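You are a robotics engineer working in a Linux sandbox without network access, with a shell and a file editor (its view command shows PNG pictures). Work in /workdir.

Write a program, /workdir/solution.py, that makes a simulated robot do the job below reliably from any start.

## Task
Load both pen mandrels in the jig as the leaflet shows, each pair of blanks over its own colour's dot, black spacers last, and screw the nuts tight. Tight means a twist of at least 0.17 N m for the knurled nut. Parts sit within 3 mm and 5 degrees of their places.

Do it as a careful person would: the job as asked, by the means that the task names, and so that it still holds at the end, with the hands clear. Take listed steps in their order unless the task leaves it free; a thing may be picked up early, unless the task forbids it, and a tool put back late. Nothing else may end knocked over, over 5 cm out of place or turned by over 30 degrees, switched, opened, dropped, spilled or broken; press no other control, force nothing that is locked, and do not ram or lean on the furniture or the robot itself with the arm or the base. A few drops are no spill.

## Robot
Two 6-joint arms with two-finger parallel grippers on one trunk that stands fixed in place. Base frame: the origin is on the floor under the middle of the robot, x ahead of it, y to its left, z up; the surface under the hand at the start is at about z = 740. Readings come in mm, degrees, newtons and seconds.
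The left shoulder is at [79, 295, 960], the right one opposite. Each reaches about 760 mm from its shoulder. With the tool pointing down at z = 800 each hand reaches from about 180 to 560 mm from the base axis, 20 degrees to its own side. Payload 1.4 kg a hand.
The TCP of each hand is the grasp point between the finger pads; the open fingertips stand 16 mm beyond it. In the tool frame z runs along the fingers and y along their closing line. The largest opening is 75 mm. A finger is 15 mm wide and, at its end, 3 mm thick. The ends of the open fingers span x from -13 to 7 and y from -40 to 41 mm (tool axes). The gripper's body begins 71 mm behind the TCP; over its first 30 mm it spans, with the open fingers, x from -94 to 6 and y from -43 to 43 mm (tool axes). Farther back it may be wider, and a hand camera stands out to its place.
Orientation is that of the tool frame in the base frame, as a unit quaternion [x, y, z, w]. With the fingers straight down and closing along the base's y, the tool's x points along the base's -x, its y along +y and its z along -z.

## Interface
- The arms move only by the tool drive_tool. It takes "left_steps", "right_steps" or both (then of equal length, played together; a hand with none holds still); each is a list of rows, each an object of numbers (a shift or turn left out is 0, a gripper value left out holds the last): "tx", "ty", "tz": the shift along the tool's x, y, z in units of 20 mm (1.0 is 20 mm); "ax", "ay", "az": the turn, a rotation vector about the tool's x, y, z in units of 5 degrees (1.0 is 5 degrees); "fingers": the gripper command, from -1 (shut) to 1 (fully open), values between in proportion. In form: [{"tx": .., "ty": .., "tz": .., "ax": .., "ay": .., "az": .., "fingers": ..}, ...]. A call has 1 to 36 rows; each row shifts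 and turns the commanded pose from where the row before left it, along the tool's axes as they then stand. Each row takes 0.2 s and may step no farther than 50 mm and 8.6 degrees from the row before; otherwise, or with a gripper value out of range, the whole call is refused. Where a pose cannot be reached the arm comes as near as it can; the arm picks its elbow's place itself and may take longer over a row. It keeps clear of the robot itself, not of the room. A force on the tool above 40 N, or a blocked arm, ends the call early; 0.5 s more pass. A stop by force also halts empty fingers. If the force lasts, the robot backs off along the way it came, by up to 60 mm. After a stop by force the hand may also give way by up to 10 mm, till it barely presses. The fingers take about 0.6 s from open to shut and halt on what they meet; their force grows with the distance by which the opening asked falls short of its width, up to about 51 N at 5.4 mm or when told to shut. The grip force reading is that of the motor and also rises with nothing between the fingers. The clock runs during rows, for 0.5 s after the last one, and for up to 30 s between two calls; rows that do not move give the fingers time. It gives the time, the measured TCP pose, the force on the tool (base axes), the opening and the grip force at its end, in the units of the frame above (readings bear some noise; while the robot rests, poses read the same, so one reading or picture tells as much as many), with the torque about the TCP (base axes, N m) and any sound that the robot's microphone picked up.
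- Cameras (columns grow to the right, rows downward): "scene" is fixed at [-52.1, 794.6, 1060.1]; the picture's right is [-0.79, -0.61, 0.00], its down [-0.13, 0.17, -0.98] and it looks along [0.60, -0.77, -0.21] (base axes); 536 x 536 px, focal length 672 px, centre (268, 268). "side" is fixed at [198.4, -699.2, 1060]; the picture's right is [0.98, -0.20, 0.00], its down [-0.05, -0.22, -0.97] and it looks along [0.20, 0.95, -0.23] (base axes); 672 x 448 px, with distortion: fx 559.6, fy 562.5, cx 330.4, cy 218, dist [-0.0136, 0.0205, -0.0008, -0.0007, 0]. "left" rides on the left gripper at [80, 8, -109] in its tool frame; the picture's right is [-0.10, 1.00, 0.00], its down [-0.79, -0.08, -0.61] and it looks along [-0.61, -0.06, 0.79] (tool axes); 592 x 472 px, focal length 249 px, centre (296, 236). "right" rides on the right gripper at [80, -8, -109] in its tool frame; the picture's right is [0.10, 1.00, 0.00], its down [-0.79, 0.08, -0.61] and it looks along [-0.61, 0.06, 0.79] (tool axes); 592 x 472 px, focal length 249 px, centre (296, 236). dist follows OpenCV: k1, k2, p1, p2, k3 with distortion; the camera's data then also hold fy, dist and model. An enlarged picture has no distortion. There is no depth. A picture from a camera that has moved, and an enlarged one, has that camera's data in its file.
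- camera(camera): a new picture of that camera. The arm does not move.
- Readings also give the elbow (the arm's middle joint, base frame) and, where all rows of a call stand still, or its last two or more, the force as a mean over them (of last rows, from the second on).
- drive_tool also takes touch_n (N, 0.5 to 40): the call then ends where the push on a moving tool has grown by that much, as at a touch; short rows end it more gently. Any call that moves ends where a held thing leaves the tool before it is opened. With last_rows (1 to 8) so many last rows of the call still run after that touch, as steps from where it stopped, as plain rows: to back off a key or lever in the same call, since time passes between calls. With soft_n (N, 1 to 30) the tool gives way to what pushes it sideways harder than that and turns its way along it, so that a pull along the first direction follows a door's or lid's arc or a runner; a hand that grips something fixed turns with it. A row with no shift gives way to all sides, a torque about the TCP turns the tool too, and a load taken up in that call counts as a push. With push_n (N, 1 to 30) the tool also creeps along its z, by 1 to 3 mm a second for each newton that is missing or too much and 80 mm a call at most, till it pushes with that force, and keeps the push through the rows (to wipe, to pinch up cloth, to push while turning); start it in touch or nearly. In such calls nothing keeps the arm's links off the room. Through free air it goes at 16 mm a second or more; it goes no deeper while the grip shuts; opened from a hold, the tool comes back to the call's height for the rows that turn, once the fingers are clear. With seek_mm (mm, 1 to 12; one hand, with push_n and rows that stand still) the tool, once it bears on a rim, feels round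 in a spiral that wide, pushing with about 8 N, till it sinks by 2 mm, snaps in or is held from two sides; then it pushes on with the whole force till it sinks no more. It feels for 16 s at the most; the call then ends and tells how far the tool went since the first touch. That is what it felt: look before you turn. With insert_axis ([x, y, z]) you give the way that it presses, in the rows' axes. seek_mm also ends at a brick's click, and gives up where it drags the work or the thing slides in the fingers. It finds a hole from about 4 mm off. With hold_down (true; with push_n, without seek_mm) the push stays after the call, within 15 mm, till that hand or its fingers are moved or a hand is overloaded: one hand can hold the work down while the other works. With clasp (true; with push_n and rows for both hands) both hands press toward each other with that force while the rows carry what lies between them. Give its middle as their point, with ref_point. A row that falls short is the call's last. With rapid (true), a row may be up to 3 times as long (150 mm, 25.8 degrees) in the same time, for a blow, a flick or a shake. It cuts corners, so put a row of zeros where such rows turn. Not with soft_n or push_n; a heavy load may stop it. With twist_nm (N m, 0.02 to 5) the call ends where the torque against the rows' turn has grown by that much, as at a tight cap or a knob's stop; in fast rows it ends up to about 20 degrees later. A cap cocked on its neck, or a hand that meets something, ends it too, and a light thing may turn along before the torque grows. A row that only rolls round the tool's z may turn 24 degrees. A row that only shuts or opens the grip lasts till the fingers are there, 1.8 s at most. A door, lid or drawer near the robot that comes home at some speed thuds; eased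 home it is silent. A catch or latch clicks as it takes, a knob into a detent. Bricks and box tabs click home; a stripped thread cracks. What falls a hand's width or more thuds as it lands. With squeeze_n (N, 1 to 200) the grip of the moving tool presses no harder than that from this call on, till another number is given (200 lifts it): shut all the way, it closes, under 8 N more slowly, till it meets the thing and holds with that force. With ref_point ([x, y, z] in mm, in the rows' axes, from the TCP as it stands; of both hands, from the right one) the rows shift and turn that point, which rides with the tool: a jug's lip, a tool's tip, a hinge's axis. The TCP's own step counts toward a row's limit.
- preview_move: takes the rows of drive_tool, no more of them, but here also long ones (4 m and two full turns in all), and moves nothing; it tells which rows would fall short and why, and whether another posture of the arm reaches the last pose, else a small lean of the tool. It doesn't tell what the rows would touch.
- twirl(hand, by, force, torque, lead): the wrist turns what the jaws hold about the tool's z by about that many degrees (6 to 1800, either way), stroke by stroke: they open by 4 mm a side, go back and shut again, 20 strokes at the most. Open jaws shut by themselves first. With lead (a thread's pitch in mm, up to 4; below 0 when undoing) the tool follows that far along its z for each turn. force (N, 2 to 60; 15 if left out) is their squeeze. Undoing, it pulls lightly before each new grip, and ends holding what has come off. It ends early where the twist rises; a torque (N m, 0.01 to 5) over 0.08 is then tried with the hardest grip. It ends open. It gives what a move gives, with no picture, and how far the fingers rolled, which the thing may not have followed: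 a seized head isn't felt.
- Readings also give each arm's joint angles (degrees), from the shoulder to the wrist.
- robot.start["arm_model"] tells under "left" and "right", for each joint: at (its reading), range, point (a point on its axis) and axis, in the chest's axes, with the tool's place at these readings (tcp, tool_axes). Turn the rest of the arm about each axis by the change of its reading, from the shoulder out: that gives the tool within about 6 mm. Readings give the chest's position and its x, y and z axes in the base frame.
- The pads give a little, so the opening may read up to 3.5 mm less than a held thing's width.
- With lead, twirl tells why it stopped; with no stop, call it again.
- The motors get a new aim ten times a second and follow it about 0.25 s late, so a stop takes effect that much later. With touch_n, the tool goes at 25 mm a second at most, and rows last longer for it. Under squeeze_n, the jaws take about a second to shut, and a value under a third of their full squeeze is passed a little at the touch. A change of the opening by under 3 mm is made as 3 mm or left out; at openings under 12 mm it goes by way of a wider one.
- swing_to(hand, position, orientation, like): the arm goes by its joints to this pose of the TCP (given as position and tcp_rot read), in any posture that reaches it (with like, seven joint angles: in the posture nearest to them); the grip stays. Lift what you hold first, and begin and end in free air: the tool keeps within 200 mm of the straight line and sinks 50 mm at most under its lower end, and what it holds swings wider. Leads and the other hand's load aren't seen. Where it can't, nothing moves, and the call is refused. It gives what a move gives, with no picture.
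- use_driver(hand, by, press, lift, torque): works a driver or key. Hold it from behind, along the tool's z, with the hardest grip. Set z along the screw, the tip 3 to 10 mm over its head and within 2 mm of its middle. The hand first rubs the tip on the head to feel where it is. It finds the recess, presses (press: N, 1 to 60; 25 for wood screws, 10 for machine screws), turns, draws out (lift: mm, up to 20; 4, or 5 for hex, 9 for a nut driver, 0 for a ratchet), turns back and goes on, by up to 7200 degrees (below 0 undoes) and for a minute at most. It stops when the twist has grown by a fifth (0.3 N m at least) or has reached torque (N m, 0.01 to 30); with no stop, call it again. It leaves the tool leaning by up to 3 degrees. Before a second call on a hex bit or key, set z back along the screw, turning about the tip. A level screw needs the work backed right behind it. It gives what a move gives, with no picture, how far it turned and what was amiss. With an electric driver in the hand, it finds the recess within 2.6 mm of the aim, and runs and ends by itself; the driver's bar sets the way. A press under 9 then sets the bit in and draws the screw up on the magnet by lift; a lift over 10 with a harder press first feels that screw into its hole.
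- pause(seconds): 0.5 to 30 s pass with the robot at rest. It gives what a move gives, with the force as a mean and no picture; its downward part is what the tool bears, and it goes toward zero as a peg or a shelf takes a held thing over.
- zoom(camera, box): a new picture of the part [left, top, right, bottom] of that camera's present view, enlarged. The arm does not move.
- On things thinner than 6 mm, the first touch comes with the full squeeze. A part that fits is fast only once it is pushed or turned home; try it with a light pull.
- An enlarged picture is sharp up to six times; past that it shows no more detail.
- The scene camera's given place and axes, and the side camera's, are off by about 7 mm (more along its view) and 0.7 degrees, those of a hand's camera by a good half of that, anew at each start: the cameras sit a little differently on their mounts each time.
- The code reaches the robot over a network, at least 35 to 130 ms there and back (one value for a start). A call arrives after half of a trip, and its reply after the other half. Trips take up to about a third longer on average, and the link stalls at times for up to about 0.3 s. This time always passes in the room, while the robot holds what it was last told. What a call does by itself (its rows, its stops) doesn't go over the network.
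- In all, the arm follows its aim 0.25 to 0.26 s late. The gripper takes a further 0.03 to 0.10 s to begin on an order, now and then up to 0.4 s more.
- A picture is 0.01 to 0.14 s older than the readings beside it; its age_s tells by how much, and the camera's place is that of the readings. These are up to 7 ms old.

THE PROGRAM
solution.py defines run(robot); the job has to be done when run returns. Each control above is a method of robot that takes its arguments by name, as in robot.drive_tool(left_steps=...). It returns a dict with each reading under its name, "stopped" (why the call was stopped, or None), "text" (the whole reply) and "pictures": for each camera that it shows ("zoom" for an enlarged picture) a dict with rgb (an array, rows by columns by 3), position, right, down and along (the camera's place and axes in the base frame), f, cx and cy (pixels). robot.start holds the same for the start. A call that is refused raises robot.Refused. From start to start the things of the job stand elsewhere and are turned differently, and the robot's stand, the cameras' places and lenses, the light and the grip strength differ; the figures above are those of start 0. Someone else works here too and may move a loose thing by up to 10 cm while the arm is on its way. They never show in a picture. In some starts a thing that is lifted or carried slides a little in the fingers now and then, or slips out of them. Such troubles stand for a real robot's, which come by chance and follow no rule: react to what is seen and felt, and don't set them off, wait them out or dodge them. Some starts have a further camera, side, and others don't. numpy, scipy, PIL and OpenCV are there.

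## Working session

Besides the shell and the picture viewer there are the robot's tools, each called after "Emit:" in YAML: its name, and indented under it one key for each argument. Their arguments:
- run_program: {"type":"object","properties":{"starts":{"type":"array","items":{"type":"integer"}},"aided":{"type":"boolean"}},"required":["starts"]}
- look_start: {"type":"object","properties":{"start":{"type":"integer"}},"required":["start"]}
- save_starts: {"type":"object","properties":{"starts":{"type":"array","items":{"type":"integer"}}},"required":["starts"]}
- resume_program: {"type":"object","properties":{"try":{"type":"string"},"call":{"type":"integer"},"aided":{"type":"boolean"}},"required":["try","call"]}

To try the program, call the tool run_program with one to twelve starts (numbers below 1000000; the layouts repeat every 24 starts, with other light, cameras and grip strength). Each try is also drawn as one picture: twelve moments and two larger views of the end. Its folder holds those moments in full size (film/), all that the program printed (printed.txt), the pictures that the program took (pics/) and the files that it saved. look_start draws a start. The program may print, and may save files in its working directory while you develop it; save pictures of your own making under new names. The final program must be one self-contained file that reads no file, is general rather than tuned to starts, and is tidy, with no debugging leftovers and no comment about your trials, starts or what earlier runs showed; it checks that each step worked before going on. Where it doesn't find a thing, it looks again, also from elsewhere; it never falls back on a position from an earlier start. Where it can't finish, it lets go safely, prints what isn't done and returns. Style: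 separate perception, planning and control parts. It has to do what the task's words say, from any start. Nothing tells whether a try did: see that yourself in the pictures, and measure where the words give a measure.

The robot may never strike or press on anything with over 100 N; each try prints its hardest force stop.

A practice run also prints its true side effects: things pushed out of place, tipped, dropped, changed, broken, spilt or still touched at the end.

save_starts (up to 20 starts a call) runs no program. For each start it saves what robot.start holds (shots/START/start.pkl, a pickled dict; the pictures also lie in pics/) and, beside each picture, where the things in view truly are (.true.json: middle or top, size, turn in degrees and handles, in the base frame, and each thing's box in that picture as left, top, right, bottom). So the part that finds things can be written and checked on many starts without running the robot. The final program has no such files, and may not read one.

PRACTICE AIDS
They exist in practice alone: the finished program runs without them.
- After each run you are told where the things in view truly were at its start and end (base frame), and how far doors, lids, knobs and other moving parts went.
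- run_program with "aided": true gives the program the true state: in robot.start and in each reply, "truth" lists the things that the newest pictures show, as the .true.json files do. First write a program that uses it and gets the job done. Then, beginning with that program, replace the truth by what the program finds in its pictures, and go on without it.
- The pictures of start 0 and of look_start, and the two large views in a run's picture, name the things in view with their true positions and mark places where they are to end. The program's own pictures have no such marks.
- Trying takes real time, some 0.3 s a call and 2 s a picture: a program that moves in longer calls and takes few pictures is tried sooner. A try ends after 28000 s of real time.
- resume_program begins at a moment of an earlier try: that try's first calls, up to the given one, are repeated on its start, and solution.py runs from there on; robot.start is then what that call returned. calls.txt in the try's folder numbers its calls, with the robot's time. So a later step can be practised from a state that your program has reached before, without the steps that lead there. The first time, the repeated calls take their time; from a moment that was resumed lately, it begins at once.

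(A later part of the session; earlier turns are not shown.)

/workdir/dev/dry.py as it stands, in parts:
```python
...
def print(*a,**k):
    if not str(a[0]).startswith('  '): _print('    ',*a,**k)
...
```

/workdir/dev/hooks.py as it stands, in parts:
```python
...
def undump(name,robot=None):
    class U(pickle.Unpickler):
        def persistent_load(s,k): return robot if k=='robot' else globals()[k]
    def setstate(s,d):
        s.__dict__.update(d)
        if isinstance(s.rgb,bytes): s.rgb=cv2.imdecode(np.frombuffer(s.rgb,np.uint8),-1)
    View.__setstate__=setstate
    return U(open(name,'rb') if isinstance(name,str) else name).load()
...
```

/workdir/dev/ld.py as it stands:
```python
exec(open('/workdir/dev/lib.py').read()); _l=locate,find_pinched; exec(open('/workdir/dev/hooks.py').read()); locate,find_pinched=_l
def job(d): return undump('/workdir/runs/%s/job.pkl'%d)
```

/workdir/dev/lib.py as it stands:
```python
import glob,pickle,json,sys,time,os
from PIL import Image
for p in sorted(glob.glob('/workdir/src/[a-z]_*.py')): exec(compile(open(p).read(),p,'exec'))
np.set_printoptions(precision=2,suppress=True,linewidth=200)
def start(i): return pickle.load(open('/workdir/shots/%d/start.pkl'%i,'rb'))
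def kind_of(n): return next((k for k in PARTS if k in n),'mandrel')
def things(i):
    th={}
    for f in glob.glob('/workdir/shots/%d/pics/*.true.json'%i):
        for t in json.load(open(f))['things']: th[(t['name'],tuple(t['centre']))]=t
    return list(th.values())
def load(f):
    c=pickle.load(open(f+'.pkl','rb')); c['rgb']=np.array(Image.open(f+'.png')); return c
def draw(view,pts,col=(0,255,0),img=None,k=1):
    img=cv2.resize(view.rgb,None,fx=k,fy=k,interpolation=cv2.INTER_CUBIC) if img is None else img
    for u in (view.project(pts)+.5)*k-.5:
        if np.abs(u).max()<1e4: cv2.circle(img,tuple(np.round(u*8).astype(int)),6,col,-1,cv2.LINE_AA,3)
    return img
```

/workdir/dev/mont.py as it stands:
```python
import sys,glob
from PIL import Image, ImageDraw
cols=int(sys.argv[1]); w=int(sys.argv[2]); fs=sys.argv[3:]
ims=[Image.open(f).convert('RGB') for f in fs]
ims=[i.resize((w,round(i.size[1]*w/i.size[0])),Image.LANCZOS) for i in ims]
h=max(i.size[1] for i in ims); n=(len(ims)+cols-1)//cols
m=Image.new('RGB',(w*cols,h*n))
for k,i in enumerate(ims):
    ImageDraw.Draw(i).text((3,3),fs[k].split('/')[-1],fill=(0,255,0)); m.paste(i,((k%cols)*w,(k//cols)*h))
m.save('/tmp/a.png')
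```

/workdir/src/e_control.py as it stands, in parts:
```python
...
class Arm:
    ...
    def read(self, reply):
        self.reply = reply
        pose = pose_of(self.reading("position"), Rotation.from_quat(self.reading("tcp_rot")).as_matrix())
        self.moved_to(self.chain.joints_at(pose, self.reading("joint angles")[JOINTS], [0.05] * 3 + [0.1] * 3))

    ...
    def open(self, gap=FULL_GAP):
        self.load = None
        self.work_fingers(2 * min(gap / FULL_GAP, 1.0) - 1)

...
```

```bash
cd /workdir; cat > dev/rd <<'E'
#!/bin/bash
awk -v a=$2 -v b=$3 '$1>=a && $1<=b && $1!="TEXT"' /workdir/runs/$1/readings.txt | sed "s/{'rapid': True}/R/" | cut -c1-${4:-110}
E
chmod +x dev/rd; dev/rd 046_start69 905 950; python3 dev/mont.py 3 480 runs/046_start69/see_{236,238,239,247,248,257}.jpg; grep -h "^   pick" runs/04[56]_start*/detail.txt | tr -d '[]' | awk '{print $4}' | sort -n | awk '{a[NR]=$1}END{for(i=1;i<=12;i++)printf "%s ",a[i]; print "...",a[int(NR*.1)],a[int(NR*.5)],a[int(NR*.9)],a[NR-3],a[NR],NR}'
```

```text
905 1366.4 drive l n4 R p[272.  -36.1 758.7] F[-0.  1. -0.] T[ 0.01  0.   -0.02] gap 28.8 g 0  
906 1367.7 drive l n4 R p[270.2 -33.8 757.1] F[-1.  1.  0.] T[-0.03 -0.02  0.  ] gap 28.8 g 0  
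907 1369.1 drive l n4 R p[270.1 -35.5 758. ] F[-1.  0. -0.] T[-0.04  0.04 -0.02] gap 28.8 g 0  
908 1370.5 drive l n4 R p[271.4 -35.3 758.1] F[-1. -0.  0.] T[ 0.01 -0.04 -0.01] gap 28.8 g 0  
910 1372.0 drive l n4 R p[272.6 -36.2 758.9] F[-1.  1. -0.] T[-0.04 -0.03  0.  ] gap 28.8 g 0  
911 1373.5 drive l n4 R p[272.4 -34.6 757.8] F[-0.  1. -0.] T[-0.02  0.    0.03] gap 28.8 g 0  
912 1374.8 drive l n4 R p[270.5 -36.  757.9] F[-1. -1. -0.] T[ 0.02  0.   -0.01] gap 28.8 g 0  
914 1376.3 drive l n4 R p[272.9 -35.8 758. ] F[ 1.  0. -0.] T[0.01 0.01 0.01] gap 28.8 g 0  
915 1377.7 drive l n4 R p[274.  -34.1 757.3] F[-1.  0.  0.] T[0.   0.01 0.02] gap 28.8 g 0  
916 1379.7 drive l n7  p[271.8 -31.6 751.8] F[-0.  1.  2.] T[0.03 0.01 0.01] gap 28.8 g 0  
917 1381.5 drive l n2 {'squeeze_n': 22} p[271.8 -31.  750.4] F[-0.  0.  1.] T[ 0.   -0.03  0.  ] gap 14.3 g 19
918 1383.6 drive l n8  p[274.7 -33.6 792. ] F[-1. -0. -2.] T[ 0.   -0.08  0.07] gap 14.3 g 19  
920 1384.5 swing l n0  p[274.7 -33.2 793.1] F[-0.  0. -2.] T[-0.02 -0.03  0.03] gap 14.3 g 19  
921 1390.4 drive l n26  p[ 438.1    6.6 1026.1] F[-2.  0. -1.] T[-0.01 -0.04  0.02] gap 14.3 g 19  
923 1392.5 drive l n6  p[ 434.1    6.6 1010.4] F[ 3. -2.  1.] T[0.04 0.03 0.03] gap 14.3 g 19  
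926 1394.2 drive l n4 R p[ 432.7    8.7 1005.7] F[-1.  1. -0.] T[0.   0.01 0.01] gap 14.3 g 19  
927 1395.6 drive l n4 R p[ 433.6    9.3 1006.2] F[-0. -0. -1.] T[ 0.   -0.03 -0.03] gap 14.3 g 19  
928 1396.9 drive l n4 R p[ 434.1    9.4 1006.5] F[-1.  0. -0.] T[0.02 0.   0.  ] gap 14.3 g 19  
929 1398.4 drive l n4 R p[ 434.1    9.3 1006.7] F[0. 0. 0.] T[ 0.   -0.01  0.02] gap 14.3 g 19  
930 1399.8 drive l n4 R p[ 433.7    8.6 1006.6] F[-1.  1. -1.] T[ 0.   -0.06  0.01] gap 14.3 g 19  
931 1401.1 drive l n4 R p[ 432.8    7.4 1006.8] F[ 0.  1. -1.] T[-0.03 -0.01 -0.02] gap 14.3 g 19  
932 1402.5 drive l n4 R p[ 433.1    8.2 1007.1] F[-1.  1. -1.] T[-0.01 -0.02  0.03] gap 14.3 g 19  
933 1403.9 drive l n4 R p[ 433.4    8.5 1007.2] F[-1.  0. -1.] T[-0.03 -0.02 -0.01] gap 14.3 g 19  
935 1405.5 drive l n4 R p[ 433.9    8.2 1007.4] F[ 1. -1.  0.] T[ 0.01  0.04 -0.02] gap 14.3 g 19  
936 1406.8 drive l n4 R p[ 433.8    8.3 1007.3] F[-1. -1. -0.] T[ 0.03 -0.04 -0.01] gap 14.3 g 20  
938 1408.5 drive l n4 R p[ 434.7    8.3 1007.8] F[-0.  0. -1.] T[ 0.03 -0.03  0.02] gap 14.3 g 19  
939 1409.8 drive l n4 R p[ 432.7    9.3 1004.1] F[-0.  0. -1.] T[ 0.02  0.02 -0.01] gap 14.3 g 19  
940 1411.2 drive l n4 R p[ 433.5    9.2 1006. ] F[ 0. -1. -0.] T[ 0.    0.02 -0.03] gap 14.3 g 19  
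941 1412.5 drive l n4 R p[ 433.8    8.5 1006.4] F[ 0. -1.  1.] T[ 0.01  0.03 -0.02] gap 14.3 g 19  
942 1413.9 drive l n4 R p[ 433.     7.9 1007.3] F[ 1. -0. -1.] T[ 0.01 -0.01  0.01] gap 14.3 g 19  
944 1415.6 drive l n4 R p[ 434.4    8.5 1007.8] F[ 1. -0. -0.] T[0.02 0.01 0.02] gap 14.3 g 19  
945 1416.9 drive l n4 R p[ 433.6   10.3 1004.7] F[-1.  1. -2.] T[-0.02 -0.04 -0.03] gap 14.3 g 19  
946 1418.3 drive l n4 R p[ 434.8   10.3 1005.6] F[ 0. -1.  0.] T[0.03 0.01 0.05] gap 14.3 g 19  
947 1419.8 drive l n4 R p[ 434.8   10.6 1006.7] F[ 1. -1.  0.] T[-0.03 -0.02  0.03] gap 14.3 g 19  
948 1421.2 drive l n4 R p[ 433.5    9.  1007.1] F[ 1.  0. -0.] T[ 0.01 -0.02  0.  ] gap 14.3 g 19  
949 1422.5 drive l n4 R p[ 433.4    8.6 1007.2] F[-1.  0. -0.] T[-0.02 -0.04  0.02] gap 14.3 g 19  
950 1423.9 drive l n4 R p[ 433.6    8.7 1007.3] F[-1.  1. -2.] T[ 0.   -0.02 -0.02] gap 14.3 g 19  
-7.12 -5.22 -5.01 -4.02 -3.72 -3.71 -3.59 -3.54 -3.48 -3.43 -3.19 -3.11 ... -1.9 0.28 1.82 2.94 3.16 362
```

View /tmp/a.png

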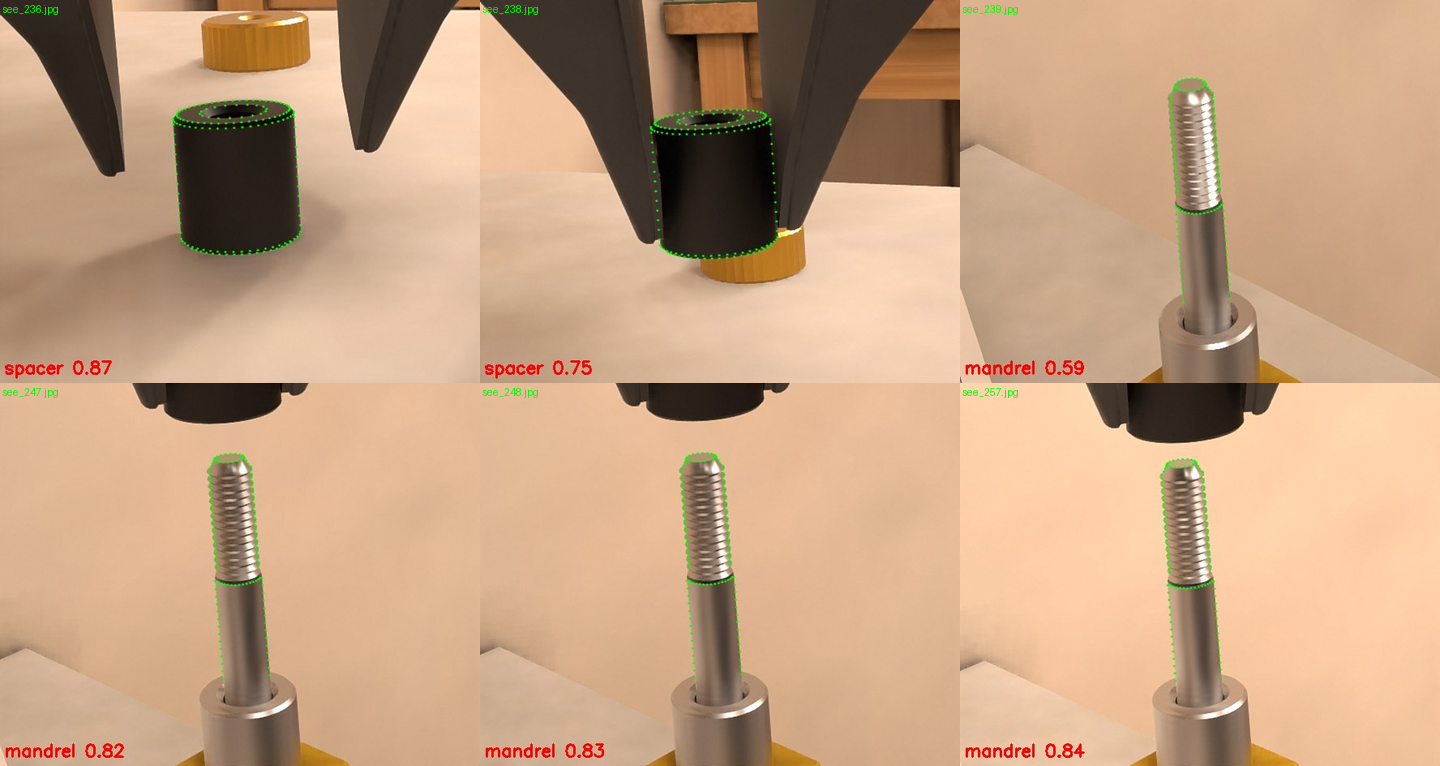

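```bash
cd /workdir; cat > /tmp/t.py <<'E'
exec(open('/workdir/dev/ld.py').read())
L=undump('/workdir/runs/046_start69/log.pkl')
k=0; last=None
for i,l in enumerate(L):
    if l[1]!='left': continue
    if l[0]=='tap' and l[7]=='spacer':
        k+=1
        if k<26: print(i,'want',l[3],'got',l[5]-l[2],'st',l[4][0][1:4],l[4][1][1:4])
        if k==1: print(l[2],l[8])
print('bias over time')
for i,l in enumerate(L):
    if l[1]=='left' and l[0]=='glide' and len(l[3])>20 and l[7] is None: print(i,'bias',l[8],'miss',l[3][-1]-l[5])
E
python3 /tmp/t.py | head -60
```

```text
527 want [-0.    0.27  0.07  0.    0.11 -0.  ] got [-0.    0.4   0.11  0.24  0.22 -0.04] st [ 0.45 -0.3   0.72] [0.49 1.05 0.15]
[37.39 15.5  87.87 33.76 88.67  2.54] [ 0.02 -0.36 -0.41  0.12  0.02  0.24]
528 want [-0.   -0.   -0.12 -0.14  0.2  -0.  ] got [-0.08 -0.04  0.   -0.1   0.12 -0.01] st [ 0.45 -0.3   0.72] [0.42 1.03 0.15]
529 want [ 0.   -0.   -0.07 -0.09 -0.09 -0.  ] got [-0.05 -0.01  0.   -0.1   0.01  0.03] st [ 0.45 -0.15  0.74] [0.42 1.03 0.15]
530 want [ 0.   -0.   -0.   -0.04 -0.2   0.  ] got [-0.03 -0.01 -0.01 -0.01 -0.1   0.01] st [ 0.45 -0.01  0.74] [0.42 1.03 0.15]
531 want [ 0.   -0.   -0.   -0.   -0.26  0.  ] got [ 0.02  0.05 -0.05  0.02 -0.23 -0.07] st [ 0.45 -0.01  0.76] [0.42 1.03 0.15]
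532 want [ 0.   -0.   -0.   -0.   -0.19  0.  ] got [ 0.13 -0.01 -0.01 -0.   -0.14  0.02] st [ 0.45 -0.01  0.76] [0.42 1.03 0.15]
533 want [-0.   -0.   -0.   -0.    0.23 -0.  ] got [-0.02 -0.06  0.01  0.05  0.22  0.02] st [ 0.45 -0.01  0.76] [0.42 1.03 0.15]
534 want [-0.    0.   -0.   -0.05  0.18 -0.  ] got [ 0.03 -0.02  0.01 -0.03  0.22 -0.03] st [ 0.45 -0.01  0.76] [0.42 1.03 0.15]
535 want [ 0.    0.12 -0.13 -0.17 -0.   -0.  ] got [-0.01  0.27 -0.37 -0.02  0.02  0.  ] st [ 0.45 -0.01  0.77] [0.42 1.03 0.15]
536 want [ 0.   -0.    0.06  0.06 -0.08 -0.  ] got [-0.01  0.02 -0.04  0.08 -0.03 -0.05] st [ 0.45 -0.13  0.92] [0.35 1.03 0.15]
537 want [-0.    0.11 -0.09 -0.13 -0.   -0.  ] got [-0.06  0.28 -0.39 -0.08  0.   -0.06] st [ 0.45 -0.13  0.92] [0.35 1.1  0.14]
538 want [ 0.   -0.    0.13  0.14 -0.15  0.  ] got [ 0.01 -0.01  0.55  0.06 -0.09  0.05] st [ 0.45 -0.26  0.94] [0.26 1.1  0.14]
539 want [ 0.   -0.13 -0.18 -0.17 -0.   -0.  ] got [-0.07 -0.1  -0.14 -0.07 -0.06 -0.04] st [ 0.45 -0.26  0.94] [0.26 0.98 0.18]
540 want [ 0.   -0.   -0.07 -0.07 -0.14  0.  ] got [-0.03 -0.    0.01 -0.2  -0.21  0.01] st [ 0.46 -0.24  0.99] [0.26 0.98 0.18]
541 want [ 0.   -0.07  0.    0.   -0.21  0.  ] got [ 0.03 -0.14  0.02  0.01 -0.24  0.05] st [ 0.46 -0.1   0.92] [0.26 0.98 0.18]
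542 want [-0.    0.15 -0.13 -0.16  0.48 -0.4 ] got [ 0.13  0.26 -0.4  -0.05  0.82 -0.32] st [ 0.43 -0.1   0.92] [0.26 0.98 0.18]
543 want [-0.    0.    0.09  0.09  0.3  -0.  ] got [-0.01  0.05  0.37  0.12  0.33  0.07] st [ 0.43 -0.22  0.97] [0.2  0.98 0.18]
544 want [-0.   -0.   -0.16 -0.16  0.   -0.  ] got [-0.12 -0.04  0.   -0.27 -0.1  -0.05] st [ 0.43 -0.22  0.97] [0.2  0.85 0.16]
545 want [ 0.   -0.08 -0.05 -0.   -0.18  0.  ] got [-0.13 -0.14 -0.    0.02 -0.28  0.01] st [ 0.43 -0.07  0.91] [0.2  0.85 0.16]
546 want [ 0.    0.   -0.05 -0.   -0.47  0.22] got [ 0.   -0.05  0.   -0.   -0.66  0.15] st [0.4  0.05 0.91] [0.2  0.85 0.16]
547 want [-0.    0.06 -0.04 -0.05  0.09 -0.  ] got [ 0.07  0.03 -0.05  0.01  0.07 -0.03] st [0.4  0.17 0.91] [0.2  0.85 0.16]
548 want [-0.    0.   -0.   -0.    0.19 -0.  ] got [ 0.08 -0.01  0.01 -0.04  0.31  0.03] st [0.4  0.17 1.04] [0.22 0.85 0.16]
549 want [-0.    0.   -0.   -0.    0.38 -0.25] got [ 0.07 -0.03 -0.    0.    0.31 -0.29] st [0.4  0.17 1.04] [0.22 0.85 0.16]
550 want [ 0.    0.19 -0.14 -0.17 -0.22  0.22] got [ 0.01  0.29 -0.4  -0.32 -0.11  0.15] st [0.4  0.17 1.04] [0.22 0.85 0.16]
551 want [ 0.    0.    0.19  0.23 -0.18  0.  ] got [-0.07  0.    0.    0.28 -0.04 -0.05] st [0.4  0.05 0.96] [0.17 0.85 0.16]
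bias over time
5 bias [ 0.   -0.35 -0.1   0.    0.    0.  ] miss [-0.21  0.45  0.01 -0.25 -0.01 -0.34]
8 bias [ 0.   -0.35 -0.1   0.    0.    0.  ] miss [ 0.19  0.16  0.18 -0.1   0.29  0.52]
20 bias [ 0.04 -0.32 -0.06 -0.02  0.06  0.1 ] miss [-0.16 -0.35 -0.07  0.3  -0.42 -0.03]
21 bias [ 0.04 -0.32 -0.06 -0.02  0.06  0.1 ] miss [-0.01  0.4  -0.25  0.04  0.18 -0.34]
22 bias [ 0.04 -0.32 -0.06 -0.02  0.06  0.1 ] miss [-0.17  0.65 -0.01 -0.1  -0.58 -0.27]
23 bias [ 0.04 -0.32 -0.06 -0.02  0.06  0.1 ] miss [ 0.11  2.01 -0.35  0.31  0.29 -0.14]
24 bias [ 0.04 -0.32 -0.06 -0.02  0.06  0.1 ] miss [ 0.13 -0.09  0.01 -0.06  0.03 -0.23]
25 bias [ 0.04 -0.32 -0.06 -0.02  0.06  0.1 ] miss [-0.16 -0.23 -0.13 -0.03 -0.1   0.04]
40 bias [ 0.   -0.37 -0.06  0.04  0.04  0.1 ] miss [ 0.2  -0.03 -0.23  0.03  0.21 -0.16]
100 bias [ 0.04 -0.37 -0.11  0.04  0.08  0.07] miss [-0.02  0.73 -0.2  -0.05  0.07  0.31]
117 bias [ 0.03 -0.22 -0.15  0.03  0.09  0.13] miss [-0.19 -0.09 -0.35 -0.11  0.08  0.04]
298 bias [-0.03 -0.29 -0.29  0.12  0.11  0.07] miss [ 0.02  1.03  0.11 -0.16 -0.    0.17]
315 bias [-0.02 -0.09 -0.27  0.09  0.11  0.1 ] miss [ 0.04 -0.38 -0.32 -0.07 -0.37  0.03]
387 bias [ 0.05 -0.37 -0.22 -0.05  0.04  0.17] miss [ 0.04 -0.02 -0.41 -0.1  -0.09 -0.21]
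398 bias [ 0.01 -0.3  -0.46  0.1  -0.06  0.06] miss [0.14 0.57 0.19 0.14 0.14 0.08]
417 bias [ 0.04 -0.19 -0.43  0.13 -0.03  0.08] miss [-0.32 -0.27  0.3  -0.11 -0.35  0.19]
457 bias [-0.03 -0.3  -0.29  0.05 -0.09  0.12] miss [ 0.18 -0.16 -0.03  0.09  0.33  0.48]
508 bias [ 0.01 -0.33 -0.29  0.07 -0.02  0.21] miss [ 0.05 -0.06 -0.13 -0.    0.21  0.09]
1464 bias [-0.02 -0.46 -0.13 -0.08  0.06  0.25] miss [-0.02 -0.01  0.08 -0.03 -0.28 -0.54]
1479 bias [-0.02 -0.46 -0.11 -0.08  0.01  0.14] miss [-0.03  0.39 -1.25  0.14  0.12  0.2 ]
1517 bias [-0.04 -0.29 -0.36  0.09  0.02  0.16] miss [-0.04  0.23 -0.25  0.77 -0.08 -0.26]
1519 bias [-0.04 -0.29 -0.36  0.09  0.02  0.16] miss [ 0.05 -0.11  0.35  0.02  0.34 -0.21]
1521 bias [-0.04 -0.29 -0.36  0.09  0.02  0.16] miss [-0.05  0.12 -0.06  0.43  0.32 -0.36]
1523 bias [-0.04 -0.29 -0.36  0.09  0.02  0.16] miss [ 0.04  0.28 -0.12  0.27  0.61 -0.25]
1525 bias [-0.04 -0.29 -0.36  0.09  0.02  0.16] miss [-0.    0.34 -0.4   0.52  0.14 -0.23]
1527 bias [-0.04 -0.29 -0.36  0.09  0.02  0.16] miss [ 0.08  0.15 -0.17  0.18  0.44  0.42]
1529 bias [-0.04 -0.29 -0.36  0.09  0.02  0.16] miss [-0.02  0.28 -0.28  0.37  0.36  0.06]
1531 bias [-0.04 -0.29 -0.36  0.09  0.02  0.16] miss [-0.07 -0.1   0.49  0.05  0.24 -0.04]
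1533 bias [-0.04 -0.29 -0.36  0.09  0.02  0.16] miss [ 0.05  0.21 -0.07  0.48  0.36 -0.11]
1535 bias [-0.04 -0.29 -0.36  0.09  0.02  0.16] miss [-0.06  0.07  0.2   0.33  0.35 -0.4 ]
1537 bias [-0.04 -0.29 -0.36  0.09  0.02  0.16] miss [ 0.   -0.21  0.7  -0.06  0.47 -0.12]
1540 bias [-0.04 -0.29 -0.36  0.09  0.02  0.16] miss [-0.04 -0.17  0.23  0.21 -0.02 -0.01]
1542 bias [-0.04 -0.29 -0.36  0.09  0.02  0.16] miss [-0.01 -0.08  0.22  0.1   0.28  0.07]
```

```bash
cd /workdir; ls; wc -l src/*; ls dev | tr '\n' ' '
```

```text
dev
pics
runs
shots
solution.py
src
start0
   220 src/a_base.py
   839 src/b_perception.py
   214 src/c_calibration.py
   738 src/d_planning.py
   278 src/e_control.py
   184 src/f_survey.py
   514 src/g_skills.py
   137 src/h_job.py
  3124 total
base.py build.py det.sh dry.py dryall.sh ds.py ev_blank.py ev_cases.py ev_collar.py ev_det.py ev_floor.py ev_fric.py ev_hand.py ev_held.py ev_held2.py ev_lean.py ev_lie.py ev_loc.py ev_map.py ev_part.py ev_patch.py ev_perch.py ev_plan.py ev_play.py ev_pp.py ev_re.py ev_rods.py ev_route.py ev_see.py ev_shape.py ev_stray.py ev_survey.py ev_tap.py ev_tip.py ev_tip2.py ev_why.py hooks.py kin.py last.sh ld.py lib.py mont.py per.py pnp.pkl rd routes.pkl sh_survey.py sub.py x_b1.py x_drop.py x_full.py x_hand.py x_inject.py x_k1.py x_l1.py x_m1.py x_m2.py x_n1.py x_nut.py x_play.py x_pulse.py x_settle.py x_short.py x_survey.py x_sync.py 
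```

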